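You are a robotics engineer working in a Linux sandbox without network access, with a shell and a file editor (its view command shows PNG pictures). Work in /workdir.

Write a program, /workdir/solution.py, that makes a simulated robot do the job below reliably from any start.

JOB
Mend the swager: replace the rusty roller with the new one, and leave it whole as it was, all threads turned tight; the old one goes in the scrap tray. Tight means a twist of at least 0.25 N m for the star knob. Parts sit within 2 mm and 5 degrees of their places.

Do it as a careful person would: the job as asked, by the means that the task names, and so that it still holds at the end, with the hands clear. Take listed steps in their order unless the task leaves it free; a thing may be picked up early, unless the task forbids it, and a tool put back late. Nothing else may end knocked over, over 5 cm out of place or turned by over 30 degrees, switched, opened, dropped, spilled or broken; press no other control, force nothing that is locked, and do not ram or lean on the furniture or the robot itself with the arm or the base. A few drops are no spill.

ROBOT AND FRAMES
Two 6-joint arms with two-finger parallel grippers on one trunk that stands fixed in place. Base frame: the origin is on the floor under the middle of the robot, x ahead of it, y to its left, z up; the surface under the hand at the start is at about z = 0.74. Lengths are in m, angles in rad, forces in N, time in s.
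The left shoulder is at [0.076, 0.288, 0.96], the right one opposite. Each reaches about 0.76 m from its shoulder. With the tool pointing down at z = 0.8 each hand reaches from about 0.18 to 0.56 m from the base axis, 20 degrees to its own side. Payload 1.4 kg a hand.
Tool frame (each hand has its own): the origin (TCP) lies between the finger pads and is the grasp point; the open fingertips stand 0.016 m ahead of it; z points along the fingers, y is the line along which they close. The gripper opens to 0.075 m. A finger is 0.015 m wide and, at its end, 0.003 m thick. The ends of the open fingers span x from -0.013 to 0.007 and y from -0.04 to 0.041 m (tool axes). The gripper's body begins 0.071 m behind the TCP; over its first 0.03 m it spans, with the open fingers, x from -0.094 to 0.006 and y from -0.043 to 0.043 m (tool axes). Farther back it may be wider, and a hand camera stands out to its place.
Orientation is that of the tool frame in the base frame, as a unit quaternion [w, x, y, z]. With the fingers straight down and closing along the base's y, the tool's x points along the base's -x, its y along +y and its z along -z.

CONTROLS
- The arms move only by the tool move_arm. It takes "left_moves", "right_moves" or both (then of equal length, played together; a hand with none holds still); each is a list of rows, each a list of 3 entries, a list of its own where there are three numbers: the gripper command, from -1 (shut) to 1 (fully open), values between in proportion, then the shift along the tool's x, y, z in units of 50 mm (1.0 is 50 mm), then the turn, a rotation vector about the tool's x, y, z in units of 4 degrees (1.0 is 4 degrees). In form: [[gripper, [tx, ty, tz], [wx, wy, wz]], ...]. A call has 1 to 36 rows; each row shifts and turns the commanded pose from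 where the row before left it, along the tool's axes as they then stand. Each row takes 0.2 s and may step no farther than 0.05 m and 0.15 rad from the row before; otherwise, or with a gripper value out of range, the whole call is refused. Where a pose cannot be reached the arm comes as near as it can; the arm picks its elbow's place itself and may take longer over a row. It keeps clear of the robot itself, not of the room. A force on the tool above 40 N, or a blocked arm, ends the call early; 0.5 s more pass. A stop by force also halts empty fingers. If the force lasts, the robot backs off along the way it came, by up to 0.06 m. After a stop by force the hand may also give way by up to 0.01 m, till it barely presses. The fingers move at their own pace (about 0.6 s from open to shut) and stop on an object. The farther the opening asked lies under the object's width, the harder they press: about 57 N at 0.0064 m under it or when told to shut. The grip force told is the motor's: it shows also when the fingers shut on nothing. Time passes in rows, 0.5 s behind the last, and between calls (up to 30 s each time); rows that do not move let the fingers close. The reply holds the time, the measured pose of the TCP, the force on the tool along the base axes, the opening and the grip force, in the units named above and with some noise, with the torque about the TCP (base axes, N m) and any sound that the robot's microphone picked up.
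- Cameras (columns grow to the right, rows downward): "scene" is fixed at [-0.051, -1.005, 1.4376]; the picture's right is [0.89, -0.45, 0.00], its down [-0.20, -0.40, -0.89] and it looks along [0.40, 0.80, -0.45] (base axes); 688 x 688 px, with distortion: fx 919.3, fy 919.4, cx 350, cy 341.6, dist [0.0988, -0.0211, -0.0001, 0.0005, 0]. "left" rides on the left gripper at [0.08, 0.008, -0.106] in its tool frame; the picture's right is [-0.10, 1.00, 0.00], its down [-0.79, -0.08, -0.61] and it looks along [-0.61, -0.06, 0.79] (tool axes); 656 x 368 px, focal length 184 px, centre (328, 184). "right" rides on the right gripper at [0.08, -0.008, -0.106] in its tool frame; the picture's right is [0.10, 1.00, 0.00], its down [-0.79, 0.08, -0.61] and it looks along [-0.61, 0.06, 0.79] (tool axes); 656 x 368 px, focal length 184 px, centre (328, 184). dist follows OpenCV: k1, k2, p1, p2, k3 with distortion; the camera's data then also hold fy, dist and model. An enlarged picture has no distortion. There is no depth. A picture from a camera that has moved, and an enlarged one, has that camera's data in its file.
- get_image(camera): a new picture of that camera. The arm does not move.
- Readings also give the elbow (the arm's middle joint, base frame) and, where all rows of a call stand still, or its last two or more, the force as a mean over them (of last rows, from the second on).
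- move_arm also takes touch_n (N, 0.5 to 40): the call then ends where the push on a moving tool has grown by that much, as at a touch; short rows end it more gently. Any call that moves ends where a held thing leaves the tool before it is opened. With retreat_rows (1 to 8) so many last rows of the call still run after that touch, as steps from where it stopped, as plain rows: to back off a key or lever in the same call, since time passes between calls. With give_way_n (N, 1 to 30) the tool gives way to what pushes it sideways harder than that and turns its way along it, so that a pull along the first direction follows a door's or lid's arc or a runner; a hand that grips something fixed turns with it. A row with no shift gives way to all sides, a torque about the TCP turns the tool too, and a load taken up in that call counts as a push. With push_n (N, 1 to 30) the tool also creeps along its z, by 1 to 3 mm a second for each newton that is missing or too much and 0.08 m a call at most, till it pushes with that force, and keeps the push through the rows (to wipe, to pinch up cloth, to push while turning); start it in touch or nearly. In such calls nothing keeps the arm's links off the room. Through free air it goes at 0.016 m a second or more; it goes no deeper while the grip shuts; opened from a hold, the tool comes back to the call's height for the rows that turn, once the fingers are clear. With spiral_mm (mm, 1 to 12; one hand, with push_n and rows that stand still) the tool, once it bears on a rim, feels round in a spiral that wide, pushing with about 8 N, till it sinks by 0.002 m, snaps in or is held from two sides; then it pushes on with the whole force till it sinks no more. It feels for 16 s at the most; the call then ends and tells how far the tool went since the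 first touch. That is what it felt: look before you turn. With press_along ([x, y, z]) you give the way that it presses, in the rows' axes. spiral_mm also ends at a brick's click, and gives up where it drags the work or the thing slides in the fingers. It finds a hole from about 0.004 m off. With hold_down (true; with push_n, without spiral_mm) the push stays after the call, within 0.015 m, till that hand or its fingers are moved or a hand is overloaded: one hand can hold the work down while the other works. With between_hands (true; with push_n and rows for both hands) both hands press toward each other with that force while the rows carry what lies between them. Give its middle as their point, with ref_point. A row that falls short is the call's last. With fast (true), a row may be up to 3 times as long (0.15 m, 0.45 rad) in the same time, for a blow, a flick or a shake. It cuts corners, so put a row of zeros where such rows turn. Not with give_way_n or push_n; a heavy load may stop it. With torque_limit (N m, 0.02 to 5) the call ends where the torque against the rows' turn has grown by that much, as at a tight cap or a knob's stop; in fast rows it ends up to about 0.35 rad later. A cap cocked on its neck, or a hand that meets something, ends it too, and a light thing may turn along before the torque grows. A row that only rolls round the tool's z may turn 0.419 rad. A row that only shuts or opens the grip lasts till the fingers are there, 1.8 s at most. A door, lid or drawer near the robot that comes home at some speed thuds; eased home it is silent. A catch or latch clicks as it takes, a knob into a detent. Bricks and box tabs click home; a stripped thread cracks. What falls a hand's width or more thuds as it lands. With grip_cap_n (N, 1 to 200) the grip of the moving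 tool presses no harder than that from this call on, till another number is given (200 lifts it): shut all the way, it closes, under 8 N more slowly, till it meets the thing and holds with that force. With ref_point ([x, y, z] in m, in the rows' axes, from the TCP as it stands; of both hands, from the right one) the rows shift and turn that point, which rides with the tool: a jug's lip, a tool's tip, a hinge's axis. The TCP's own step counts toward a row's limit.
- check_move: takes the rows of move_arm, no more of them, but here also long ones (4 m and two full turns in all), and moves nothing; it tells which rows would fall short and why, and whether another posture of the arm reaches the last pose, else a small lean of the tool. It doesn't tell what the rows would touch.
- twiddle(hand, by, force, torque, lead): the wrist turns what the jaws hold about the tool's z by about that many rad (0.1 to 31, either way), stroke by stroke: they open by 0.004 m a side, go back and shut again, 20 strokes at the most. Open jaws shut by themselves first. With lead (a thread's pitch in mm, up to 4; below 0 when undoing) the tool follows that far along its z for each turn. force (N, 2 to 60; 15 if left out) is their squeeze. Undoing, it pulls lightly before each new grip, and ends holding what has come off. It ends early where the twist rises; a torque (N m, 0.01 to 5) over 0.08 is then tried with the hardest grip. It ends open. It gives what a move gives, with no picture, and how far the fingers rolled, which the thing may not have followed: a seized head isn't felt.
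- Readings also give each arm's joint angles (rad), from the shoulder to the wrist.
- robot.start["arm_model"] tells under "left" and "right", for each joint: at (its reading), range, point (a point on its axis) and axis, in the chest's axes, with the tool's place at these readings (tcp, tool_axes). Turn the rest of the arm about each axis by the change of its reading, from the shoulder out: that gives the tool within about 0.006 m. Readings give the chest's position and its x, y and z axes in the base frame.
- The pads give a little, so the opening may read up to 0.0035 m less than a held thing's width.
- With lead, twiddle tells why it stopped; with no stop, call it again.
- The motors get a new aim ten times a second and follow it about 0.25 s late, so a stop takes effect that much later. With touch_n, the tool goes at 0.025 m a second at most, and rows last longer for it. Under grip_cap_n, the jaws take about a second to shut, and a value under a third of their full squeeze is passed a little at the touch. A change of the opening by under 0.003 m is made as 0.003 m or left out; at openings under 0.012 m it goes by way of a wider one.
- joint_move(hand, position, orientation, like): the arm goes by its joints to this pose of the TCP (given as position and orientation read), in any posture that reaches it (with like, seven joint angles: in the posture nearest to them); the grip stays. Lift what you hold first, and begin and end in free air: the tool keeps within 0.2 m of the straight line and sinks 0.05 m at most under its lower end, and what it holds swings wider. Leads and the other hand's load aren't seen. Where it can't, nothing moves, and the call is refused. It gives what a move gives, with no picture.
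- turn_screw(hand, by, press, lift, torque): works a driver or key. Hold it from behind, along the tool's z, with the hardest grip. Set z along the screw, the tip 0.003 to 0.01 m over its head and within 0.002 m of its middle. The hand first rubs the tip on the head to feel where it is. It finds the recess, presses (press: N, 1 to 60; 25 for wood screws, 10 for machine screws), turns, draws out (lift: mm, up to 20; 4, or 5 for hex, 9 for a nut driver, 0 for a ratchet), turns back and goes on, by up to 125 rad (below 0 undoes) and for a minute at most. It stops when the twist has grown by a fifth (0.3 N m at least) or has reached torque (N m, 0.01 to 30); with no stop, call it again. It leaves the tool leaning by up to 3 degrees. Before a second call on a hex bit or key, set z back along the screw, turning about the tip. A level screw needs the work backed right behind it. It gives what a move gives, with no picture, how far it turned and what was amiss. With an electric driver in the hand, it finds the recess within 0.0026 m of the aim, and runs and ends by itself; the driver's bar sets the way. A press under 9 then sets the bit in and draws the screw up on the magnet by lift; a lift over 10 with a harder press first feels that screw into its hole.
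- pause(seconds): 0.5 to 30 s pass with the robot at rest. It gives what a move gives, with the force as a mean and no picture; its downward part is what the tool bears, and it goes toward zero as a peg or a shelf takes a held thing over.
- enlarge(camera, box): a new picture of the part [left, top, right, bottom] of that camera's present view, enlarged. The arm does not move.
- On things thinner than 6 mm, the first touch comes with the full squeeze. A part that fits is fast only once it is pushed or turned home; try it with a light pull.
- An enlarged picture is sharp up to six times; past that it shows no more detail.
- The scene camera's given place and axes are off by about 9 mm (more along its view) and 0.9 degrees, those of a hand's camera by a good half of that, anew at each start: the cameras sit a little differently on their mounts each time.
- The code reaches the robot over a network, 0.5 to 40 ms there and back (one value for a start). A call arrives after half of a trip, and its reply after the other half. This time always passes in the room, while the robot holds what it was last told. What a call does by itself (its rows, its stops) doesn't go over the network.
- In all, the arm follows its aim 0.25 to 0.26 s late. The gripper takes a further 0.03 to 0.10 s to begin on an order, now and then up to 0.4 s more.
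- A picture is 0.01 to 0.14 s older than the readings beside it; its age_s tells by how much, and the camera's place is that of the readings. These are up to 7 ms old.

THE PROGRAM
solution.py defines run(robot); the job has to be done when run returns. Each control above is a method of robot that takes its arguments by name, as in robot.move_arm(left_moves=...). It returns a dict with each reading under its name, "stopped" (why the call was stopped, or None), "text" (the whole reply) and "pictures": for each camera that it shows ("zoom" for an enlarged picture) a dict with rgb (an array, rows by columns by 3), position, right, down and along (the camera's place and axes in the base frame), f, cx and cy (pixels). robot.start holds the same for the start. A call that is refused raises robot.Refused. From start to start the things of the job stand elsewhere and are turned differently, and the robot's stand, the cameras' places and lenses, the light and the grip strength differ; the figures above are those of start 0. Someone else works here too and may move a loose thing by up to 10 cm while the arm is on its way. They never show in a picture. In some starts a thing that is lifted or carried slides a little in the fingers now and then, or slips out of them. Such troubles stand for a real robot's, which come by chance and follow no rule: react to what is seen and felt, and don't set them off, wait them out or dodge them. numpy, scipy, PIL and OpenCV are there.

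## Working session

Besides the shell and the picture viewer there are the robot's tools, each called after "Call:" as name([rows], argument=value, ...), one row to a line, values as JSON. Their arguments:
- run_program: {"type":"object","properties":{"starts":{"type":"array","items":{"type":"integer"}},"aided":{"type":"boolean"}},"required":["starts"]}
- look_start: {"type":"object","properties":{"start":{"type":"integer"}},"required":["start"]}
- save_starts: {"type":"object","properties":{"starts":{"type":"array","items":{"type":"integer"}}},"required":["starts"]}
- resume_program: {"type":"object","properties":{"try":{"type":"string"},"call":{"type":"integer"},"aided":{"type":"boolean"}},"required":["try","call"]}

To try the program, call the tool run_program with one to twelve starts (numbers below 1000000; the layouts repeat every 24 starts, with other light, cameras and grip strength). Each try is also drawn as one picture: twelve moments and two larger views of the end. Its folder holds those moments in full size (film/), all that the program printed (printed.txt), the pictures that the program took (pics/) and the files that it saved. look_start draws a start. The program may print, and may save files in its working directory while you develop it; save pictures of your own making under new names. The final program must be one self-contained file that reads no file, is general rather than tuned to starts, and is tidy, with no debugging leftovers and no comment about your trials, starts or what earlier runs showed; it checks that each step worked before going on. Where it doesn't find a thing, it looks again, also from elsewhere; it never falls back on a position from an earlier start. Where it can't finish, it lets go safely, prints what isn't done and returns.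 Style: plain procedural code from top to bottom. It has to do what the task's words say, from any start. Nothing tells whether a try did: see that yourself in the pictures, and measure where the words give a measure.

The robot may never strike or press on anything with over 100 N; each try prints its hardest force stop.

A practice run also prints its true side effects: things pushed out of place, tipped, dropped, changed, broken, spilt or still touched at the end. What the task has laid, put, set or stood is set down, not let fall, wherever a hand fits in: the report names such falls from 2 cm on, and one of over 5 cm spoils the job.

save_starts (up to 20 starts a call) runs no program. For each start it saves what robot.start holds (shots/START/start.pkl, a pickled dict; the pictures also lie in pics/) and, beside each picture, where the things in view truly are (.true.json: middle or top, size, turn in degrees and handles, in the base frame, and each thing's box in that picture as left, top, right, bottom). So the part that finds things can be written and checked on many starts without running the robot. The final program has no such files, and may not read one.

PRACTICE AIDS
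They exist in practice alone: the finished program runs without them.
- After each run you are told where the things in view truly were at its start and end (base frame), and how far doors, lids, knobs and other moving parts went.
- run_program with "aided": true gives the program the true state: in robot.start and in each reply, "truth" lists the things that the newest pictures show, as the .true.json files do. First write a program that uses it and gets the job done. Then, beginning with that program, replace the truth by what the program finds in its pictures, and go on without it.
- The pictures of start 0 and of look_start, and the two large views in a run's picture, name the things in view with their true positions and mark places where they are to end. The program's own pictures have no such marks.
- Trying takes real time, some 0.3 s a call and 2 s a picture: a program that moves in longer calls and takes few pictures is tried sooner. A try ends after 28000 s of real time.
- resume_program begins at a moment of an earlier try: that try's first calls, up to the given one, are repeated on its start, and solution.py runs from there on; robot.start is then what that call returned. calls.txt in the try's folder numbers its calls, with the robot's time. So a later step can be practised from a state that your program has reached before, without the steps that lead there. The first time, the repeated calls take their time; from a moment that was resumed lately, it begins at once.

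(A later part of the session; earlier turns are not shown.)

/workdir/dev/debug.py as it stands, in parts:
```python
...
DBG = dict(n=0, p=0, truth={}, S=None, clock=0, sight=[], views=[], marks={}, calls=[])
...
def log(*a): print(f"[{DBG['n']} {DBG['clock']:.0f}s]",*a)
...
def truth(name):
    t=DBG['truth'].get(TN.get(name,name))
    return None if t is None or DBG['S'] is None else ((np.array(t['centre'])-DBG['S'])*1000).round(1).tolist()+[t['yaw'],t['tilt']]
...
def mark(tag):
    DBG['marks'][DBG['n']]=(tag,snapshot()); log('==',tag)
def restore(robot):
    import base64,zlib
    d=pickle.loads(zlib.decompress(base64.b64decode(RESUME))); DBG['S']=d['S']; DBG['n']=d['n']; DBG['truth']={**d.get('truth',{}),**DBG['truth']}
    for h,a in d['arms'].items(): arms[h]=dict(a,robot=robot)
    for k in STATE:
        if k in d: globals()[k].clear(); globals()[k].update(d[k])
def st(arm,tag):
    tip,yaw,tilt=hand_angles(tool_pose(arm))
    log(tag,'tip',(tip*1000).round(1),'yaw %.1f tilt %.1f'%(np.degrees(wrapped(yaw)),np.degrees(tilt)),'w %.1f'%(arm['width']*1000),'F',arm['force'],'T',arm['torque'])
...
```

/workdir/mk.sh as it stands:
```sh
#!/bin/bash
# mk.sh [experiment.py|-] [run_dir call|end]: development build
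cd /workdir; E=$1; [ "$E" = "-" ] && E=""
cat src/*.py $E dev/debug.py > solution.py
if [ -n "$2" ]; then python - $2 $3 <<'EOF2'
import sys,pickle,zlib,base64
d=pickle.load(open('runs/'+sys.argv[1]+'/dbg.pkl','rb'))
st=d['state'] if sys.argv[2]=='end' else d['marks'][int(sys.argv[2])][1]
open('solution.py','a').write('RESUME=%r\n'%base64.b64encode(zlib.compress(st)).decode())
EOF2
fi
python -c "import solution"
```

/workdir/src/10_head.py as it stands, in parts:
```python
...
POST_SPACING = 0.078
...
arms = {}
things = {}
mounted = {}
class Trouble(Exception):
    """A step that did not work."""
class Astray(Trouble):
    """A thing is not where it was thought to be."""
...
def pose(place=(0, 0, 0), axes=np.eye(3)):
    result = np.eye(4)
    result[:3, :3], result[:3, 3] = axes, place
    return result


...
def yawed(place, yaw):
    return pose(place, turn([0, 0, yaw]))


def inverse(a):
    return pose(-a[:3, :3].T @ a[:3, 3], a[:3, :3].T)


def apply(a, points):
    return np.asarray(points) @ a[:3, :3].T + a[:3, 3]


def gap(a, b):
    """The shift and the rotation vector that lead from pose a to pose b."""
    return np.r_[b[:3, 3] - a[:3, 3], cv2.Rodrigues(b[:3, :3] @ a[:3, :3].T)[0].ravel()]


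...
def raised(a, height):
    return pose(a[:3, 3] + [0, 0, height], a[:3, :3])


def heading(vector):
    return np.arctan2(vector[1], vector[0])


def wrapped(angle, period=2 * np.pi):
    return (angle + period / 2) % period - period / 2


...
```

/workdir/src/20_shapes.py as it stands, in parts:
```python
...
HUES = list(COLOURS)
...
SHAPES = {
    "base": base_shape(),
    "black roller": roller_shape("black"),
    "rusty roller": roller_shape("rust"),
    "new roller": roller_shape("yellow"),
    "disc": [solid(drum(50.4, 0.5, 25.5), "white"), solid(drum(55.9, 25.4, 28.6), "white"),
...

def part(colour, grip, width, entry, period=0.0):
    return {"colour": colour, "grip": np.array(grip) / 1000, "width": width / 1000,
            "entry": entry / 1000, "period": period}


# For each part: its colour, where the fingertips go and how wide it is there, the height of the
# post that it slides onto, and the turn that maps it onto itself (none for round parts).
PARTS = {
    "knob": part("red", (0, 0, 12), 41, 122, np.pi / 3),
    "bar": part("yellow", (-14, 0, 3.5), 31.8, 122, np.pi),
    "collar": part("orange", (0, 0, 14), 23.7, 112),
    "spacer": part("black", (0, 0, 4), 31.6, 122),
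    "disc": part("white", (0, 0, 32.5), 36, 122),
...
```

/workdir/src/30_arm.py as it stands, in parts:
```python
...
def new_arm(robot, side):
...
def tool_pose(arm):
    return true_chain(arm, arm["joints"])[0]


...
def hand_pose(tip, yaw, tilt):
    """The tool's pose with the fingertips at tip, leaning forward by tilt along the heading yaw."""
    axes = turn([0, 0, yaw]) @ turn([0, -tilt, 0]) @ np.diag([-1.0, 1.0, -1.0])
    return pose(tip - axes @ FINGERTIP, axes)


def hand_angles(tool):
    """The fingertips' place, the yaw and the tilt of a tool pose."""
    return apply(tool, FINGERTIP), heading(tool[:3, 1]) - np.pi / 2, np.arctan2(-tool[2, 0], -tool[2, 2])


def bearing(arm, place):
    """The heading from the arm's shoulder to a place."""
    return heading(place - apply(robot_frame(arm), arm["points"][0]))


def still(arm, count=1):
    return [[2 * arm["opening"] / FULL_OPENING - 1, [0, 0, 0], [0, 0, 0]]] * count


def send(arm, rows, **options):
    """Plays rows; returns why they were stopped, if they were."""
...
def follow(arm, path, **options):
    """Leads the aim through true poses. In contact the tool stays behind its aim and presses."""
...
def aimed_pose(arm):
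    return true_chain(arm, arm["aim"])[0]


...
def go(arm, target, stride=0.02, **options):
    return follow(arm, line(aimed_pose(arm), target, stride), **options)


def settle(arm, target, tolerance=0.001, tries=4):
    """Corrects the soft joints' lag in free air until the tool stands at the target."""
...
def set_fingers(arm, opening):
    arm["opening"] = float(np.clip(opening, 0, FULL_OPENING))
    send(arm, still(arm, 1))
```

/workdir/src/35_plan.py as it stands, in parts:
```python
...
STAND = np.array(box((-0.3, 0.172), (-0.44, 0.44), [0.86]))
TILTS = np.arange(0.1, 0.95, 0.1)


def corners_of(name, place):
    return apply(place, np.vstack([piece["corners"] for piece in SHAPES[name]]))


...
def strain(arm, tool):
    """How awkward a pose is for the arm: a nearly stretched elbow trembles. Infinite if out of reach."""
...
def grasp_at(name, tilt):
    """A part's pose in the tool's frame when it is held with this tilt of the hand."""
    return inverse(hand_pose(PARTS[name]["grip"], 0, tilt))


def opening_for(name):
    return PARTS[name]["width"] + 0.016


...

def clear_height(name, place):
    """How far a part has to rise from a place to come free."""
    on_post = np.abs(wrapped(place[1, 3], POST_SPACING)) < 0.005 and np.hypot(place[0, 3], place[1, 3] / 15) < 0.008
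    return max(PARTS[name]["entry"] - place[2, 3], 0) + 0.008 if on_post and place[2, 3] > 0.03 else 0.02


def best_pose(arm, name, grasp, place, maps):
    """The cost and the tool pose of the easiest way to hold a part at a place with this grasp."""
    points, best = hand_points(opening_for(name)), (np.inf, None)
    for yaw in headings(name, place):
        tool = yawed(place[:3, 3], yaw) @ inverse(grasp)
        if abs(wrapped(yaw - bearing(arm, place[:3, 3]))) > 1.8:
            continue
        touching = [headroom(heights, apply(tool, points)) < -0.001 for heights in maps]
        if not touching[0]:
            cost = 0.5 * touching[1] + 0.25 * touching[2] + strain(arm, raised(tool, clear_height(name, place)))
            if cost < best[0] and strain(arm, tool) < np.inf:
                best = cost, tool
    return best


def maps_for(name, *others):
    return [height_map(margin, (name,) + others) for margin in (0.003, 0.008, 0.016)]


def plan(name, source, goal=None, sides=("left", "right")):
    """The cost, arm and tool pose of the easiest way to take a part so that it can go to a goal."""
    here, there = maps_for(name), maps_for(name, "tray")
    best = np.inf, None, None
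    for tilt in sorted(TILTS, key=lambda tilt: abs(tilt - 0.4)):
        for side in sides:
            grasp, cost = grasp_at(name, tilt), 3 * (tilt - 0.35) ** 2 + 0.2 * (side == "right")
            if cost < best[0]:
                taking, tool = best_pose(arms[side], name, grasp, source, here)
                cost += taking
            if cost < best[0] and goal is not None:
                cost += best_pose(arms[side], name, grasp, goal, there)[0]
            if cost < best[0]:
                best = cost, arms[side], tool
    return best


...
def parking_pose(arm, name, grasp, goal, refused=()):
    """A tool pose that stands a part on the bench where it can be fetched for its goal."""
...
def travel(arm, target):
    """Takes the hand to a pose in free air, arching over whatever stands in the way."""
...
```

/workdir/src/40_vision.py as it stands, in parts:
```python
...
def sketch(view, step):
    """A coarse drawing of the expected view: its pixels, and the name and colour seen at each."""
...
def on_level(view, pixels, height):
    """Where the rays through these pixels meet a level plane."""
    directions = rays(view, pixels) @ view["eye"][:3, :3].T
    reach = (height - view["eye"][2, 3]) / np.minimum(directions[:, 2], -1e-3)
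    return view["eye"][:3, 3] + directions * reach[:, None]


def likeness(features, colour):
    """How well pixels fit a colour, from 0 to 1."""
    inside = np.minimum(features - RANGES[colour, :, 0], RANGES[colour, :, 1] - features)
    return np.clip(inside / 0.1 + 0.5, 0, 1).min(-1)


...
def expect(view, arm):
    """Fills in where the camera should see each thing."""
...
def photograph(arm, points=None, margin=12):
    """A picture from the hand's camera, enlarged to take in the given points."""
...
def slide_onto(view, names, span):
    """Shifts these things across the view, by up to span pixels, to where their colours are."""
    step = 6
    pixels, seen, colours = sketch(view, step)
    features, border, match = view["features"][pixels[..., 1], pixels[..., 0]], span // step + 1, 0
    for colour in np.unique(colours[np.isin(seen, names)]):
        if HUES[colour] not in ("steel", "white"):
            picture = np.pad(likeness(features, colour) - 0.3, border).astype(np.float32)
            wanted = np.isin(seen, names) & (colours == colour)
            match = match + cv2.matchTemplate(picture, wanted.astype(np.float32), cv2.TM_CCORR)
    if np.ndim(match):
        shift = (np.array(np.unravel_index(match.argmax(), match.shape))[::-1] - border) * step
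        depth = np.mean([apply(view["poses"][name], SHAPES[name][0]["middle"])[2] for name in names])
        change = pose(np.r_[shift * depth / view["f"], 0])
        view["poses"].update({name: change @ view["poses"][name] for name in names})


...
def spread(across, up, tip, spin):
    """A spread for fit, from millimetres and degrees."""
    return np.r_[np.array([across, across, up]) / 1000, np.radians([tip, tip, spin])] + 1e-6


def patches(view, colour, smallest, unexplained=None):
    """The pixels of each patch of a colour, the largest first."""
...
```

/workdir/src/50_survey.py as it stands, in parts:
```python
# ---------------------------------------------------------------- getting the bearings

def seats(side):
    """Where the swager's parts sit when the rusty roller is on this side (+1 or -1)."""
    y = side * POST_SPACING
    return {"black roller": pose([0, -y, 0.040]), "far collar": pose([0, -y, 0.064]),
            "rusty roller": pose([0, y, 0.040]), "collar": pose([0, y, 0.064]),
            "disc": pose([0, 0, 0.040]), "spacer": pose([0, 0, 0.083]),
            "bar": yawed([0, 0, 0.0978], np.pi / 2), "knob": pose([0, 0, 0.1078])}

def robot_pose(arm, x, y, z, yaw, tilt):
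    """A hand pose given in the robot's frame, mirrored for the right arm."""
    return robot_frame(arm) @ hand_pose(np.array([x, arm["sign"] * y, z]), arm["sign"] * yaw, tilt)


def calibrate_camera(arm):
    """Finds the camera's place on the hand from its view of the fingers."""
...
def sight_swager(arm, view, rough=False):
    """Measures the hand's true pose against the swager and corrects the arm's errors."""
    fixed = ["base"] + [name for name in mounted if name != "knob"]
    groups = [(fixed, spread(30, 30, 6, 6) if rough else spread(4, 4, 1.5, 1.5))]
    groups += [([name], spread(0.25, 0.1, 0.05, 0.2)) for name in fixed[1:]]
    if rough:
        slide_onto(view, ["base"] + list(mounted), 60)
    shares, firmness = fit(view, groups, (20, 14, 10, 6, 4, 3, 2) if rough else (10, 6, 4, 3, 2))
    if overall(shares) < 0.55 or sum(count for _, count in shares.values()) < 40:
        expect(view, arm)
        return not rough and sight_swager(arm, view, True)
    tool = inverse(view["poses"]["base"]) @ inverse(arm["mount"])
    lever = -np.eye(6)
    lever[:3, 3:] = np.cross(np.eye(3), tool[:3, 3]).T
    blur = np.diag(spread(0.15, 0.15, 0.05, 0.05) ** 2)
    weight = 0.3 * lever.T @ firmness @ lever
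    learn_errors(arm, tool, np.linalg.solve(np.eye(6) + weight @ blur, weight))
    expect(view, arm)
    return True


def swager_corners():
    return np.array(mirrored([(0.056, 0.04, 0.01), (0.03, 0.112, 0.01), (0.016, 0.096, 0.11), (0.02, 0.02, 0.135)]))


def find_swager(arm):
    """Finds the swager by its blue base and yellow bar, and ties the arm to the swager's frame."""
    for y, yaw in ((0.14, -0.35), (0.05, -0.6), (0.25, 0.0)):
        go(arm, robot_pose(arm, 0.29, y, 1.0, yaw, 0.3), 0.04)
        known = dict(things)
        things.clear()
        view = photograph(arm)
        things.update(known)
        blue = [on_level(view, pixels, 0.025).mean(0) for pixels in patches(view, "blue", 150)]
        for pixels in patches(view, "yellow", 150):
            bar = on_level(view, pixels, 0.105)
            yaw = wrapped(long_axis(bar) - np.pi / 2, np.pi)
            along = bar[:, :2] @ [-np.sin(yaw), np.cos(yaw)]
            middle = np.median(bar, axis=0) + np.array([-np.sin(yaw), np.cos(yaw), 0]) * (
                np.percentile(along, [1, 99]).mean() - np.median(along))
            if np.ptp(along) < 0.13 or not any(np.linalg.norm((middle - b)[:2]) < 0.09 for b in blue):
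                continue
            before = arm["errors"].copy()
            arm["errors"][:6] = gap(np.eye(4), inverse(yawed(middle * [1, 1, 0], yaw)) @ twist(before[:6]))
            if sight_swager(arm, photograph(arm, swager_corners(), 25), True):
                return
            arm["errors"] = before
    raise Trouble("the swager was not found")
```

```bash
cd /workdir; python - <<'EOF'
s=open('src/35_plan.py').read()
s=s.replace('''def clear_height(name, place):
    """How far a part has to rise from a place to come free."""
    on_post = np.abs(wrapped(place[1, 3], POST_SPACING)) < 0.005 and np.hypot(place[0, 3], place[1, 3] / 15) < 0.008
    return max(PARTS[name]["entry"] - place[2, 3], 0) + 0.008 if on_post and place[2, 3] > 0.03 else 0.02
''','''def on_post(place):
    x, y, z = place[:3, 3]
    return z > 0.03 and abs(y) < 0.1 and np.hypot(x, wrapped(y, POST_SPACING)) < 0.005


def clear_height(name, place):
    """How far a part has to rise from a place to come free."""
    return max(PARTS[name]["entry"] - place[2, 3], 0) + 0.01 if on_post(place) else 0.02
''')
s=s.replace('''            if cost < best[0] and strain(arm, tool) < np.inf:
                best = cost, tool
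    return best
''','''            if cost < best[0] and strain(arm, tool) < np.inf:
                best = cost, tool
    if name == "knob" and on_post(place):
        ends = [yawed([0, 0, 0.125], bearing(arm, np.zeros(3)) + way * STROKE / 2) for way in (1, -1)]
        return best[0] + sum(strain(arm, end @ inverse(grasp)) for end in ends), best[1]
    return best
''')
s=s.replace("TILTS = np.arange(0.1, 0.95, 0.1)\n","TILTS = np.arange(0.2, 0.95, 0.1)\nSTROKE = 2 * np.pi / 3\n")
s=s.replace('def plan(name, source, goal=None, sides=("left", "right")):','def plan(name, source, goal=None):').replace('''        for side in sides:
            grasp, cost = grasp_at(name, tilt), 3 * (tilt - 0.35) ** 2 + 0.2 * (side == "right")''','''        for side in arms:
            grasp, cost = grasp_at(name, tilt), 3 * (tilt - 0.35) ** 2 + 0.3 * (side == "right")''')
open('src/35_plan.py','w').write(s)

s=open('src/40_vision.py').read()
s=s.replace('''            picture = np.pad(likeness(features, colour) - 0.3, border).astype(np.float32)
            wanted = np.isin(seen, names) & (colours == colour)
''','''            wanted = np.isin(seen, names) & (colours == colour)
            picture = (likeness(features, colour) - 0.3) * (wanted | (colours != colour))
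            picture = np.pad(picture, border).astype(np.float32)
''')
open('src/40_vision.py','w').write(s)

s=open('src/50_survey.py').read()
s=s.replace("spread(0.25, 0.1, 0.05, 0.2)","spread(0.4, 0.15, 0.1, 0.3)")
s=s.rstrip()+'''


def coverage(view, name, colour):
    """The share of a thing's expected pixels that have this colour, and their number."""
    pixels, names, colours = sketch(view, 4)
    chosen = pixels[(names == name) & (colours != HUES.index("steel"))]
    fitting = likeness(view["features"][chosen[:, 1], chosen[:, 0]], HUES.index(colour))
    return fitting.sum() / max(len(chosen), 1), len(chosen)


def rest(arm):
    home = robot_pose(arm, *LOOKOUTS[0])
    if np.linalg.norm(gap(aimed_pose(arm), home)) > 0.05:
        travel(arm, home)


def give_room(arm):
    rest(arms["right" if arm["side"] == "left" else "left"])


def measure(view, name, leeway, span=0):
    """Fits one thing to the view; returns the share of its outline that was found."""
    if span:
        slide_onto(view, [name], span)
    share, count = fit(view, [([name], leeway)], (20, 14, 10, 6, 4, 3, 2))[0][name]
    return share * (count >= 12)


def look_at(arm, name, guess, doubt=0.01):
    """Looks closely at where a thing should be standing; notes its place if it is there."""
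    before, things[name] = things.get(name), guess
    view = photograph(arm, corners_of(name, guess), 12 + 1200 * doubt)
    period = np.pi if name == "tray" else PARTS[name]["period"]
    leeway = spread(1000 * doubt, 2, 0.7, 15 * (period > 0))
    span = int(1.5 * doubt * view["f"] / view["poses"][name][2, 3])
    results = []
    for yaw in (0, 0.35, -0.35) if name == "knob" else (0,):
        expect(view, arm)
        view["poses"][name] = view["poses"][name] @ yawed([0, 0, 0], yaw)
        share = measure(view, name, leeway, span)
        results.append((share * (coverage(view, name, COLOUR_OF[name])[0] > 0.4), yaw, view["poses"][name]))
    share, _, seen = max(results)
    seen = view["eye"] @ seen
    if share > 0.5 and abs(seen[2, 3] - guess[2, 3]) < 0.012:
        things[name] = yawed(seen[:3, 3], heading(seen[:, 0]))
        return True
    del things[name]
    if before is not None:
        things[name] = before
    return False


def guesses(view, name):
    """Places on the bench where patches of a thing's colour lie that nothing else accounts for."""
    _, names, colours = sketch(view, 2)
    known = ((colours == HUES.index(COLOUR_OF[name])) & (names != "")).astype(np.uint8)
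    known = cv2.dilate(cv2.resize(known, view["rgb"].shape[1::-1]), np.ones((7, 7), np.uint8))
    size = np.ptp(corners_of(name, np.eye(4)), axis=0)
    found = []
    for pixels in patches(view, COLOUR_OF[name], 20, known == 0):
        points = on_level(view, pixels, size[2] / 2)
        (x, y), sides, angle = cv2.minAreaRect(points[:, :2].astype(np.float32))
        yaw = np.radians(angle + 90 * (sides[1] > sides[0]))
        if -0.28 < x < 0.35 and abs(y) < 0.62 and 0.35 * size[0] < max(sides) < 1.5 * size[0] + 3 * size[2]:
            found.append((abs(np.log(max(sides) / size[0])), len(found), yawed([x, y, 0], yaw)))
    return [place for _, _, place in sorted(found)[:3]]


def search(name):
    """Looks for a loose thing from one lookout after another."""
    last = things.pop(name, pose([0, -1 if name == "tray" else 1, 0]))
    for lookout in LOOKOUTS:
        for side in ("left", "right") if last[1, 3] > 0 else ("right", "left"):
            arm = arms[side]
            give_room(arm)
            travel(arm, robot_pose(arm, *lookout))
            if any(look_at(arm, name, guess, 0.025) for guess in guesses(photograph(arm), name)):
                return
    raise Trouble("the %s was not found" % name)


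def get_bearings(robot):
    """Calibrates both hands and finds the swager, its rusty roller, the new roller and the tray."""
    for side in ("left", "right"):
        arms[side] = new_arm(robot, side)
    mounted.update(seats(1))
    things.update(mounted, base=np.eye(4))
    for arm in arms.values():
        tool = tool_pose(arm)
        go(arm, raised(tool, 0.27 - tool[2, 3]), 0.04)
        calibrate_camera(arm)
    rust = {1: 0.0, -1: 0.0}
    for arm in (arms["right"], arms["left"]):
        view = find_swager(arm)
        rust[1] += np.prod(coverage(view, "rusty roller", "rust"))
        rust[-1] += np.prod(coverage(view, "black roller", "rust"))
        go(arm, robot_pose(arm, *LOOKOUTS[0]), 0.04)
    mounted.update(seats(max(rust, key=rust.get)))
    things.update(mounted)
    search("tray")
    search("new roller")


'''
s=s.replace('''            if sight_swager(arm, photograph(arm, swager_corners(), 25), True):
                return
''','''            close = photograph(arm, swager_corners(), 25)
            if sight_swager(arm, close, True):
                return close
''')
s=s.replace('''# ---------------------------------------------------------------- getting the bearings

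''','''# ---------------------------------------------------------------- getting the bearings

# Hand poses (x, y, z, yaw, tilt) that overlook the bench; the first is where an idle hand waits.
LOOKOUTS = [(0.27, 0.40, 1.0, 0.0, 0.1), (0.30, 0.14, 1.0, -0.35, 0.3), (0.44, 0.30, 1.0, -0.6, 0.3),
            (0.44, 0.08, 0.99, -0.3, 0.5)]
COLOUR_OF = {name: HUES[shape[0]["colour"]] for name, shape in SHAPES.items()}


''')
open('src/50_survey.py','w').write(s)
s=open('src/20_shapes.py').read()
import re
s=s.replace('def part(colour, grip, width, entry, period=0.0):\n    return {"colour": colour, "grip"','def part(grip, width, entry, period=0.0):\n    return {"grip"').replace("its colour, where","where")
s=re.sub(r'part\("\w+", ','part(',s)
open('src/20_shapes.py','w').write(s)
EOF
cat > src/60_parts.py <<'EOF'
# ---------------------------------------------------------------- handling the parts

PITCH = 0.0015
THREAD_START = 0.117


def sight(arm):
    if not sight_swager(arm, photograph(arm, swager_corners())):
        raise Trouble("the swager is not to be made out")


def held_pose(arm):
    return tool_pose(arm) @ arm["grasp"]


def look_at_held(arm):
    """Measures how the part lies in the fingers."""
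    name = arm["held"]
    view = photograph(arm, corners_of(name, held_pose(arm)), 14)
    for slide, turning in ((1.5, 2.0), (6.0, 12.0)):
        expect(view, arm)
        leeway = np.r_[np.array([slide, 0.3, slide]) / 1000, np.radians([0.7, turning, 0.7 * (PARTS[name]["period"] > 0)])]
        if measure(view, name, leeway + 1e-6) > 0.6:
            arm["grasp"] = arm["mount"] @ view["poses"][name]
            return True
    return False


def approach(name, goal):
    """Brings an open hand round a part, after a last look at it; returns the arm."""
    for _ in range(4):
        planned = things[name]
        _, arm, tool = plan(name, planned, goal)
        if arm is None:
            raise Trouble("no hand can take the " + name)
        give_room(arm)
        arm["opening"] = opening_for(name)
        above = corners_of(name, planned)[:, 2].max() + 0.022 - hand_angles(tool)[0][2]
        travel(arm, raised(tool, above))
        if name in mounted:
            sight(arm)
        if (name == "knob" or name not in mounted) and not look_at(arm, name, planned):
            raise Astray("the %s is not where it was" % name)
        if np.linalg.norm(things[name][:2, 3] - planned[:2, 3]) < 0.012:
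            _, yaw, tilt = hand_angles(tool)
            period = PARTS[name]["period"]
            yaw += wrapped(heading(things[name][:, 0]) - yaw, period) if period else 0
            things[name] = yawed(things[name][:3, 3], yaw)
            tool = things[name] @ inverse(grasp_at(name, tilt))
            arm["aim"] = arm["joints"]
            go(arm, raised(tool, above - 0.015))
            arm["aim"] = arm["joints"]
            go(arm, raised(tool, 0.002), 0.01)
            settle(arm, tool, 0.0012, 3)
            return arm
    raise Trouble("the %s does not stay in one place" % name)


def grip(arm, name):
    """Shuts the fingers and checks that they hold the part."""
    set_fingers(arm, 0)
    if not -0.004 < arm["width"] - PARTS[name]["width"] < 0.002:
        set_fingers(arm, opening_for(name))
        go(arm, raised(aimed_pose(arm), 0.04))
        raise Astray("the fingers missed the " + name)


def take_hold(arm, name, place):
    arm["held"], arm["grasp"] = name, inverse(tool_pose(arm)) @ place
    arm["grasp"][1, 3] = 0
    del things[name]
    mounted.pop(name, None)


def let_go(arm, place):
    """Eases off, opens the fingers and lifts the hand clear of the part at this place."""
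    name, arm["held"] = arm["held"], None
    things[name] = place
    go(arm, raised(tool_pose(arm), -0.001))
    set_fingers(arm, opening_for(name))
    top = max(corners_of(name, place)[:, 2].max(), PARTS[name]["entry"] - 0.03 if on_post(place) else 0)
    go(arm, raised(aimed_pose(arm), top + 0.022 - hand_angles(aimed_pose(arm))[0][2]), 0.012)


def swing(arm, end, lift, step=0.14, **options):
    """Turns the hand about the stud to the heading end, pulling or pushing lightly by lift."""
    start = raised(aimed_pose(arm), lift)
    angle = wrapped(end - hand_angles(start)[1])
    path = [yawed([0, 0, PITCH * a / (2 * np.pi)], a) @ start
            for a in np.linspace(0, angle, int(abs(angle) / step) + 2)]
    return follow(arm, path, **options)


def regrip_knob(arm, end, height, tilt):
    """Opens the fingers, swings them round the knob to the heading end and shuts them again."""
    go(arm, tool_pose(arm))
    set_fingers(arm, opening_for("knob") + 0.006)
    arm["aim"] = arm["joints"]
    tip = PARTS["knob"]["grip"] + [0, 0, height]
    follow(arm, [hand_pose(tip, yaw, tilt) for yaw in np.linspace(wrapped(hand_angles(tool_pose(arm))[1]), end, 17)[1:]])
    grip(arm, "knob")


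def unscrew_knob(arm):
    """Turns the gripped knob stroke by stroke under a light pull until it comes off."""
    end = bearing(arm, np.zeros(3)) + STROKE / 2
    tilt = hand_angles(tool_pose(arm))[2]
    for _ in range(40):
        before, turned = tool_pose(arm), end - heading(things["knob"][:, 0])
        swing(arm, end, 0.013)
        height = things["knob"][2, 3] + PITCH * turned / (2 * np.pi)
        things["knob"] = yawed([0, 0, height], end)
        if tool_pose(arm)[2, 3] - before[2, 3] > 0.006:
            return raised(things["knob"], tool_pose(arm)[2, 3] - before[2, 3])
        things["knob"] = yawed([0, 0, height], end - STROKE)
        regrip_knob(arm, end - STROKE, height, tilt)
    raise Trouble("the knob does not come off")


def pick(name, goal):
    """Takes a part off its post or off the bench; returns the arm that holds it."""
    arm = approach(name, goal)
    grip(arm, name)
    place = unscrew_knob(arm) if name == "knob" and name in mounted else things[name]
    take_hold(arm, name, place)
    go(arm, raised(aimed_pose(arm), clear_height(name, place) + 0.004), 0.008)
    if on_post(place) and held_pose(arm)[2, 3] < PARTS[name]["entry"] + 0.003:
        go(arm, raised(aimed_pose(arm), 0.015), 0.005)
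        if held_pose(arm)[2, 3] < PARTS[name]["entry"] + 0.003:
            raise Trouble("the %s sticks on its post" % name)
    look_at_held(arm)
    return arm


def set_down(arm, place):
    """Lowers the held part from above until it stands at a place."""
    tool = place @ inverse(arm["grasp"])
    arm["aim"] = arm["joints"]
    go(arm, raised(tool, 0.006), 0.01)
    for depth in (0.006, 0.012, 0.018):
        go(arm, raised(tool, -depth), 0.005)
        if tool_pose(arm)[2, 3] - aimed_pose(arm)[2, 3] > 0.004:
            break
    stands = held_pose(arm)
    let_go(arm, yawed([*stands[:2, 3], place[2, 3]], heading(stands[:, 0])))


def park(arm, goal):
    name = arm["held"]
    place = parking_pose(arm, name, arm["grasp"], goal) @ arm["grasp"]
    travel(arm, raised(place, 0.03) @ inverse(arm["grasp"]))
    set_down(arm, place)
    if not look_at(arm, name, things[name], 0.006):
        raise Astray("the %s does not stand where it was put" % name)


def aim_at(arm, goal):
    """The goal of the held part, turned to the heading that suits the arm best."""
    name = arm["held"]
    tool = best_pose(arm, name, arm["grasp"], goal, maps_for(name, "tray"))[1]
    if tool is None:
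        raise Trouble("the %s cannot be brought to its place" % name)
    return tool @ arm["grasp"]


def scrap(arm):
    place = aim_at(arm, raised(things["tray"], 0.004))
    travel(arm, raised(place, 0.05) @ inverse(arm["grasp"]))
    set_down(arm, place)


def line_up(arm, seat):
    """Holds the part just above its post, measured against the swager."""
    over = raised(seat, PARTS[arm["held"]]["entry"] - seat[2, 3])
    travel(arm, raised(over, 0.014) @ inverse(arm["grasp"]))
    for _ in range(3):
        look_at_held(arm)
        sight(arm)
        miss = np.linalg.norm(held_pose(arm)[:2, 3] - seat[:2, 3])
        settle(arm, raised(over, 0.006) @ inverse(arm["grasp"]), 0.0006, 5)
        if miss < 0.003:
            break


def slide_down(arm, seat):
    """Lowers the held part onto its post in short steps; tells whether it reached the seat."""
    for _ in range(12):
        height = (aimed_pose(arm) @ arm["grasp"])[2, 3]
        go(arm, raised(aimed_pose(arm), max(-0.014, seat[2, 3] - 0.008 - height)), 0.004)
        if held_pose(arm)[2, 3] < seat[2, 3] + 0.0025:
            return True
        if tool_pose(arm)[2, 3] - aimed_pose(arm)[2, 3] > 0.008:
            break
    return False


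def feel_for_hole(arm):
    down = tool_pose(arm)[2, :3] * -1
    send(arm, still(arm, 3), push_n=8, spiral_mm=5, press_along=down.tolist())


def mount(arm, seat):
    name = arm["held"]
    seat = aim_at(arm, seat)
    stop = raised(seat, THREAD_START - seat[2, 3]) if name == "knob" else seat
    for _ in range(4):
        line_up(arm, seat)
        if slide_down(arm, stop):
            break
        feel_for_hole(arm)
        if slide_down(arm, stop):
            break
        go(arm, raised(tool_pose(arm), PARTS[name]["entry"] + 0.012 - held_pose(arm)[2, 3]), 0.008)
    else:
        raise Trouble("the %s does not go onto its post" % name)
    if name == "knob":
        screw_on_knob(arm)
    let_go(arm, seat)
    mounted[name] = seat
    sight(arm)


def screw_on_knob(arm):
    """Turns the knob down its thread until it is tight."""
    start = bearing(arm, np.zeros(3)) + STROKE / 2
    tilt, height = hand_angles(tool_pose(arm))[2], THREAD_START
    swing(arm, start, 0)
    arm["held"] = None
    for count in range(30):
        stopped = swing(arm, start - STROKE, -0.006 * (count > 0), torque_limit=0.35)
        st(arm, 'stroke %d' % count)
        if stopped:
            break
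        height = max(height - PITCH / 3, 0.1078)
        regrip_knob(arm, start, height, tilt)
        mark('stroke %d' % count)
    arm["held"] = "knob"


EOF
cat > src/90_run.py <<'EOF'
# ---------------------------------------------------------------- the job

def goal_of(name):
    if name == "rusty roller":
        return raised(things["tray"], 0.004)
    return memory["seats"]["rusty roller" if name == "new roller" else name]


def take_off(name):
    park(pick(name, None), goal_of(name))


def deliver(name):
    if plan(name, things[name], goal_of(name))[0] > 1.5:
        take_off(name)
    arm = pick(name, goal_of(name))
    if name == "rusty roller":
        scrap(arm)
    else:
        mount(arm, goal_of(name))


memory = {}
STEPS = [(take_off, name) for name in ("knob", "bar", "collar", "spacer", "disc")] + [
    (deliver, name) for name in ("rusty roller", "new roller", "disc", "spacer", "collar", "bar", "knob")]


def run(robot):
    if 'RESUME' in globals():
        restore(robot)
    else:
        get_bearings(robot)
        memory["seats"] = dict(mounted)
        memory["step"] = 0
    while memory["step"] < len(STEPS):
        step, name = STEPS[memory["step"]]
        mark(step.__name__ + ' ' + name)
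        step(name)
        memory["step"] += 1
    for arm in arms.values():
        rest(arm)
EOF
cat >> dev/debug.py <<'EOF'
MID={'knob':14.2,'bar':5,'collar':16.5,'spacer':7,'disc':21.5,'rusty roller':12,'new roller':12,'tray':12}
def vs(name,P):
    t=truth(name); c=apply(P,[0,0,MID[name]/1000])*1000
    return f"{name} est {c.round(1)} tilt {np.degrees(P[2,:2]).round(1)} yaw {np.degrees(heading(P[:,0])):.0f}"+('' if t is None else f" true {t} err {(c-t[:3]).round(1)}")
def wrap(fn,after):
    f=globals()[fn]
    def g(*a,**k):
        r=f(*a,**k); after(r,*a); return r
    globals()[fn]=g
def lastfit():
    return DBG.get('shares')
_fit2=fit
def fit(view,groups,*a,**k):
    r=_fit2(view,groups,*a,**k); DBG['shares']=' '.join(f"{n[:5]}:{s:.2f}/{c}" for n,(s,c) in r[0].items() if c); return r
wrap('look_at',lambda r,arm,name,*a: log('look_at',r,lastfit(),vs(name,things.get(name,a[0]))))
wrap('look_at_held',lambda r,arm: log('held',r,lastfit(),vs(arm['held'],held_pose(arm))))
wrap('line_up',lambda r,arm,seat: log('lined',vs(arm['held'],held_pose(arm))))
wrap('slide_down',lambda r,arm,seat: log('slid',r,'lag %.1f'%(1000*(tool_pose(arm)[2,3]-aimed_pose(arm)[2,3])),vs(arm['held'],held_pose(arm))))
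wrap('approach',lambda arm,*a: st(arm,'approached '+arm['side']))
wrap('take_hold',lambda r,arm,*a: st(arm,'hold'))
wrap('feel_for_hole',lambda r,arm,*a: st(arm,'felt'))
EOF
sed -i "s/extra=\[l for l in rep\['text'\].split('\\\\n') if not l.startswith(('left','right','chest','clock'))/extra=[l for l in rep['text'].split('\\\\n') if not l.startswith(('left','right','chest','clock'))/" dev/debug.py; ./mk.sh -
```

```text
(no output)
```

Call:
run_program(starts=[1,2], aided=true)

```text
start 1: the program ran to its end; ended at 3 s after 3 calls; force stops 0; side effects: none; picture: runs/014_start1/film.png
truly, at the start (base frame, m): new roller middle [0.413, 0.264, 0.752], turned -156.0 degrees; black roller middle [0.43, -0.028, 0.792], turned -90.0 degrees; beading disc middle [0.43, 0.05, 0.801], turned -90.0 degrees; ring spacer middle [0.43, 0.05, 0.83], turned -90.0 degrees; bronze collar middle [0.43, 0.128, 0.82], turned -90.0 degrees; bronze collar middle [0.43, -0.028, 0.82], turned -90.0 degrees; bridge bar middle [0.43, 0.05, 0.843], turned -90.0 degrees; star knob middle [0.43, 0.05, 0.862], turned -90.0 degrees; rusty roller middle [0.43, 0.128, 0.792], turned -90.0 degrees; scrap tray top [0.327, -0.234, 0.744], turned -62.0 degrees; scrap tray middle [0.327, -0.234, 0.752], turned -62.0 degrees; leaflet middle [0.689, -0.078, 0.873], turned -82.0 degrees
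truly, at the end (base frame, m): new roller middle [0.413, 0.264, 0.752], turned -156.0 degrees; black roller middle [0.43, -0.028, 0.792], turned -90.0 degrees; beading disc middle [0.43, 0.05, 0.801], turned -90.0 degrees; ring spacer middle [0.43, 0.05, 0.83], turned -90.0 degrees; bronze collar middle [0.43, 0.128, 0.82], turned -90.0 degrees; bronze collar middle [0.43, -0.028, 0.82], turned -90.0 degrees; bridge bar middle [0.43, 0.05, 0.843], turned -90.0 degrees; star knob middle [0.43, 0.05, 0.862], turned -90.0 degrees; rusty roller middle [0.43, 0.128, 0.792], turned -90.0 degrees; scrap tray top [0.327, -0.234, 0.744], turned -62.0 degrees; scrap tray middle [0.327, -0.234, 0.752], turned -62.0 degrees; leaflet middle [0.689, -0.078, 0.873], turned -82.0 degrees
Traceback (most recent call last):
  File "solution.py", line 1357, in run
    try: _run(Spy(robot))
         ~~~~^^^^^^^^^^^^
  File "solution.py", line 1285, in run
    get_bearings(robot)
    ~~~~~~~~~~~~^^^^^^^
  File "solution.py", line 1001, in get_bearings
    go(arm, raised(tool, 0.27 - tool[2, 3]), 0.04)
    ~~^^^^^^^^^^^^^^^^^^^^^^^^^^^^^^^^^^^^^^^^^^^^
  File "solution.py", line 388, in go
    return follow(arm, line(aimed_pose(arm), target, stride), **options)
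  File "solution.py", line 362, in follow
    raise Trouble("a pose is out of reach")
<run_path>.Trouble: a pose is out of reach
[3 3s] real time 2

start 2: the program ran to its end; ended at 2 s after 3 calls; force stops 0; side effects: none; picture: runs/014_start2/film.png
truly, at the start (base frame, m): new roller middle [0.596, 0.275, 0.752], turned 59.0 degrees; black roller middle [0.48, 0.022, 0.792], turned -90.0 degrees; beading disc middle [0.48, 0.1, 0.801], turned -90.0 degrees; ring spacer middle [0.48, 0.1, 0.83], turned -90.0 degrees; bronze collar middle [0.48, 0.178, 0.82], turned -90.0 degrees; bronze collar middle [0.48, 0.022, 0.82], turned -90.0 degrees; bridge bar middle [0.48, 0.1, 0.843], turned -90.0 degrees; star knob middle [0.48, 0.1, 0.862], turned -90.0 degrees; rusty roller middle [0.48, 0.178, 0.792], turned -90.0 degrees; scrap tray top [0.489, -0.194, 0.744], turned -127.0 degrees; scrap tray middle [0.489, -0.194, 0.752], turned -127.0 degrees
truly, at the end (base frame, m): new roller middle [0.596, 0.275, 0.752], turned 59.0 degrees; black roller middle [0.48, 0.022, 0.792], turned -90.0 degrees; beading disc middle [0.48, 0.1, 0.801], turned -90.0 degrees; ring spacer middle [0.48, 0.1, 0.83], turned -90.0 degrees; bronze collar middle [0.48, 0.178, 0.82], turned -90.0 degrees; bronze collar middle [0.48, 0.022, 0.82], turned -90.0 degrees; bridge bar middle [0.48, 0.1, 0.843], turned -90.0 degrees; star knob middle [0.48, 0.1, 0.862], turned -90.0 degrees; rusty roller middle [0.48, 0.178, 0.792], turned -90.0 degrees; scrap tray top [0.489, -0.194, 0.744], turned -127.0 degrees; scrap tray middle [0.489, -0.194, 0.752], turned -127.0 degrees
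Traceback (most recent call last):
  File "solution.py", line 1357, in run
    try: _run(Spy(robot))
         ~~~~^^^^^^^^^^^^
  File "solution.py", line 1285, in run
    get_bearings(robot)
    ~~~~~~~~~~~~^^^^^^^
  File "solution.py", line 1001, in get_bearings
    go(arm, raised(tool, 0.27 - tool[2, 3]), 0.04)
    ~~^^^^^^^^^^^^^^^^^^^^^^^^^^^^^^^^^^^^^^^^^^^^
  File "solution.py", line 388, in go
    return follow(arm, line(aimed_pose(arm), target, stride), **options)
  File "solution.py", line 362, in follow
    raise Trouble("a pose is out of reach")
<run_path>.Trouble: a pose is out of reach
[3 2s] real time 2
```

```bash
cd /workdir && ls && wc -l src/* dev/* && cat mk.sh && cat src/10_head.py src/20_shapes.py
```

```text
dev
mk.sh
pics
runs
shots
solution.py
src
start0
    84 src/10_head.py
   120 src/20_shapes.py
   202 src/30_arm.py
   185 src/35_plan.py
   234 src/40_vision.py
   189 src/50_survey.py
   239 src/60_parts.py
    41 src/90_run.py
    23 dev/cal0.py
    22 dev/cs.py
    89 dev/debug.py
    22 dev/e1.py
    28 dev/e2.py
    20 dev/e3.py
    52 dev/fin.py
    12 dev/fv.py
    40 dev/geo.py
    61 dev/geo2.py
    45 dev/kin.py
    30 dev/off.py
    10 dev/plot.py
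    15 dev/rect.py
    24 dev/st.py
    33 dev/t_fin.py
    25 dev/t_plan.py
    26 dev/t_reach.py
   125 dev/v0.py
    19 dev/x1.py
    45 dev/x2.py
    29 dev/x3.py
     9 dev/x4.py
  2098 total
#!/bin/bash
# mk.sh [experiment.py|-] [run_dir call|end]: development build
cd /workdir; E=$1; [ "$E" = "-" ] && E=""
cat src/*.py $E dev/debug.py > solution.py
if [ -n "$2" ]; then python - $2 $3 <<'EOF2'
import sys,pickle,zlib,base64
d=pickle.load(open('runs/'+sys.argv[1]+'/dbg.pkl','rb'))
st=d['state'] if sys.argv[2]=='end' else d['marks'][int(sys.argv[2])][1]
open('solution.py','a').write('RESUME=%r\n'%base64.b64encode(zlib.compress(st)).decode())
EOF2
fi
python -c "import solution"
"""Mend the swager: strip it down to the rusty roller, swap the roller, build it up again.

The hand cameras measure everything by fitting the outlines of known shapes to their pictures.
All places are kept in the swager's frame: origin on the bench under the middle post, x away
from the robot, y to the left, z up. Poses are 4 x 4 matrices; lengths are in metres, except
in the descriptions of shapes, which are in millimetres.
"""
import cv2
import numpy as np
from scipy.spatial import ConvexHull

BENCH_HEIGHT = 0.74
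POST_SPACING = 0.078
JOINTS = [0, 1, 3, 4, 5, 6]
FULL_OPENING = 0.075
FINGERTIP = np.array([-0.001, 0.0, 0.016])

arms = {}
things = {}
mounted = {}


class Trouble(Exception):
    """A step that did not work."""


class Astray(Trouble):
    """A thing is not where it was thought to be."""


# ---------------------------------------------------------------- poses

def turn(vector):
    return cv2.Rodrigues(np.array(vector, float))[0]


def pose(place=(0, 0, 0), axes=np.eye(3)):
    result = np.eye(4)
    result[:3, :3], result[:3, 3] = axes, place
    return result


def twist(six):
    return pose(six[:3], turn(six[3:]))


def yawed(place, yaw):
    return pose(place, turn([0, 0, yaw]))


def inverse(a):
    return pose(-a[:3, :3].T @ a[:3, 3], a[:3, :3].T)


def apply(a, points):
    return np.asarray(points) @ a[:3, :3].T + a[:3, 3]


def gap(a, b):
    """The shift and the rotation vector that lead from pose a to pose b."""
    return np.r_[b[:3, 3] - a[:3, 3], cv2.Rodrigues(b[:3, :3] @ a[:3, :3].T)[0].ravel()]


def moved(a, six):
    return pose(a[:3, 3] + six[:3], turn(six[3:]) @ a[:3, :3])


def raised(a, height):
    return pose(a[:3, 3] + [0, 0, height], a[:3, :3])


def heading(vector):
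    return np.arctan2(vector[1], vector[0])


def wrapped(angle, period=2 * np.pi):
    return (angle + period / 2) % period - period / 2


def squared_up(axes):
    u, _, v = np.linalg.svd(axes)
    return u @ v


# ---------------------------------------------------------------- shapes

# Ranges of log(red / green), log(green / blue) and brightness, all relative to the bare bench.
COLOURS = {
    "bench": [(-0.07, 0.06), (-0.08, 0.06), (0.45, 1.5)],
    "steel": [(-0.15, 0.15), (-0.2, 0.2), (0.5, 9.0)],
    "white": [(-0.04, 0.14), (-0.04, 0.18), (0.55, 9.0)],
    "black": [(-0.3, 0.25), (-0.3, 0.3), (0.0, 0.45)],
    "blue": [(-0.9, -0.1), (-0.8, -0.14), (0.24, 9.0)],
    "yellow": [(-0.05, 0.45), (0.4, 4.0), (0.25, 9.0)],
    "orange": [(0.4, 1.1), (0.35, 4.0), (0.2, 9.0)],
    "rust": [(0.18, 0.6), (0.05, 0.45), (0.2, 9.0)],
    "red": [(0.55, 3.0), (-0.25, 0.4), (0.25, 9.0)],
}
HUES = list(COLOURS)
RANGES = np.array(list(COLOURS.values()), np.float32)


def solid(corners, colour):
    """The convex hull of some corners, with what is needed to draw its outline."""
    corners = np.array(corners, float) / 1000
    hull = ConvexHull(corners)
    face, k = np.divmod(np.arange(hull.simplices.size), 3)
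    other = hull.neighbors[face, k]
    bend = (hull.equations[face, :3] * hull.equations[other, :3]).sum(1)
    keep = (face < other) & (bend < 0.99999)
    face, k, other = face[keep], k[keep], other[keep]
    middle = corners.mean(0)
    return {"corners": corners, "colour": HUES.index(colour), "middle": middle,
            "radius": np.linalg.norm(corners - middle, axis=1).max(),
            "edges": np.c_[hull.simplices[face, (k + 1) % 3], hull.simplices[face, (k + 2) % 3]],
            "sides": hull.equations[np.c_[face, other]],
            "planes": np.unique(hull.equations.round(7), axis=0)}


def lathe(profile, y=0):
    angles = np.arange(48) * np.pi / 24
    return [(r * np.cos(a), y + r * np.sin(a), z) for r, z in profile for a in angles]


def drum(radius, low, high, bevel=0.0, y=0):
    return lathe([(radius - bevel, low), (radius, low + bevel),
                  (radius, high - bevel), (radius - bevel, high)], y)


def mirrored(corners):
    return [(i * x, j * y, z) for x, y, z in corners for i in (1, -1) for j in (1, -1)]


def box(xs, ys, zs):
    return [(x, y, z) for x in xs for y in ys for z in zs]


def roller_shape(colour):
    return [solid(drum(25.95, 0, 24, 1.0), colour), solid(drum(13.5, -0.05, 24.05), "steel")]


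def knob_shape():
    lobes = np.array(mirrored([(x, y - bevel, z) for z, bevel in ((14.5, 0), (25.5, 0), (28.5, 2.7))
                               for x, y in ((0.3, 23.8), (2.5, 23.4), (9.7, 16.8))]))
    return [solid(lobes @ turn([0, 0, np.pi / 2 + k * np.pi / 3]).T, "red") for k in range(3)] + [
        solid(drum(11.8, 0, 14.5), "steel")]


def finger_shape(sign):
    tip = box((3.5, -6.6), (0, 1.8), [16]) + box([6.3], (0, 1.8), [12.8])
    knee = box([6.3], (0, 6.3), [-13.4]) + box([-18], (0, 5), [4])
    root = [(6.3, 2.5, -42), (6.6, 17.8, -42), (-58.5, 2.5, -42), (-58.5, 12, -42)]
    heel = box((6.5, -85), (3, 22), [-70])
    return [solid(np.array(corners) * [1, sign, 1], "black")
            for corners in (tip + knee, knee + root, root + heel)]


def base_shape():
    plate = mirrored([(55.7, 40.3, 9.5), (29.7, 111.8, 9.5), (55.7, 40.3, 28.6), (29.7, 111.8, 28.6),
                      (54.5, 40.1, 8.3), (28.8, 110.6, 8.3), (54.5, 40.1, 29.8), (28.8, 110.6, 29.8)])
    shape = [solid(plate, "blue"), solid(box((-56.8, -50), (-32, 32), (12, 27.3)), "white"),
             solid(mirrored([(29, 137, 0), (29, 137, 6)]), "steel"),
             solid(drum(8, 30, 96), "steel"), solid(drum(4.9, 90, 122), "steel")]
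    return shape + [solid(lathe([(6, 30), (6, 107), (3.8, 112)], y), "steel") for y in (78, -78)]


SHAPES = {
    "base": base_shape(),
    "black roller": roller_shape("black"),
    "rusty roller": roller_shape("rust"),
    "new roller": roller_shape("yellow"),
    "disc": [solid(drum(50.4, 0.5, 25.5), "white"), solid(drum(55.9, 25.4, 28.6), "white"),
             solid(drum(18, 28, 43), "white")],
    "spacer": [solid(drum(15.8, 0, 14), "black")],
    "collar": [solid(drum(11.85, 0, 33), "orange")],
    "far collar": [solid(drum(11.85, 0, 33), "orange")],
    "bar": [solid(mirrored([(95.95, 15.9, 0.2), (95.95, 15.9, 9.9)]), "yellow")],
    "knob": knob_shape(),
    "tray": [solid(mirrored([(x, y, z) for x, y in ((85, 58), (82, 67), (73, 70)) for z in (0, 25)]), "red")],
    "finger+": finger_shape(1),
    "finger-": finger_shape(-1),
    "palm": [solid(box((10, -94), (-55, 55), (-68, -100)), "steel")],
}
GRIPPER = ("finger+", "finger-", "palm")


def part(grip, width, entry, period=0.0):
    return {"grip": np.array(grip) / 1000, "width": width / 1000,
            "entry": entry / 1000, "period": period}


# For each part: where the fingertips go and how wide it is there, the height of the
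# post that it slides onto, and the turn that maps it onto itself (none for round parts).
PARTS = {
    "knob": part((0, 0, 12), 41, 122, np.pi / 3),
    "bar": part((-14, 0, 3.5), 31.8, 122, np.pi),
    "collar": part((0, 0, 14), 23.7, 112),
    "spacer": part((0, 0, 4), 31.6, 122),
    "disc": part((0, 0, 32.5), 36, 122),
    "rusty roller": part((0, 0, 7), 52, 112),
    "new roller": part((0, 0, 7), 52, 112),
}
```

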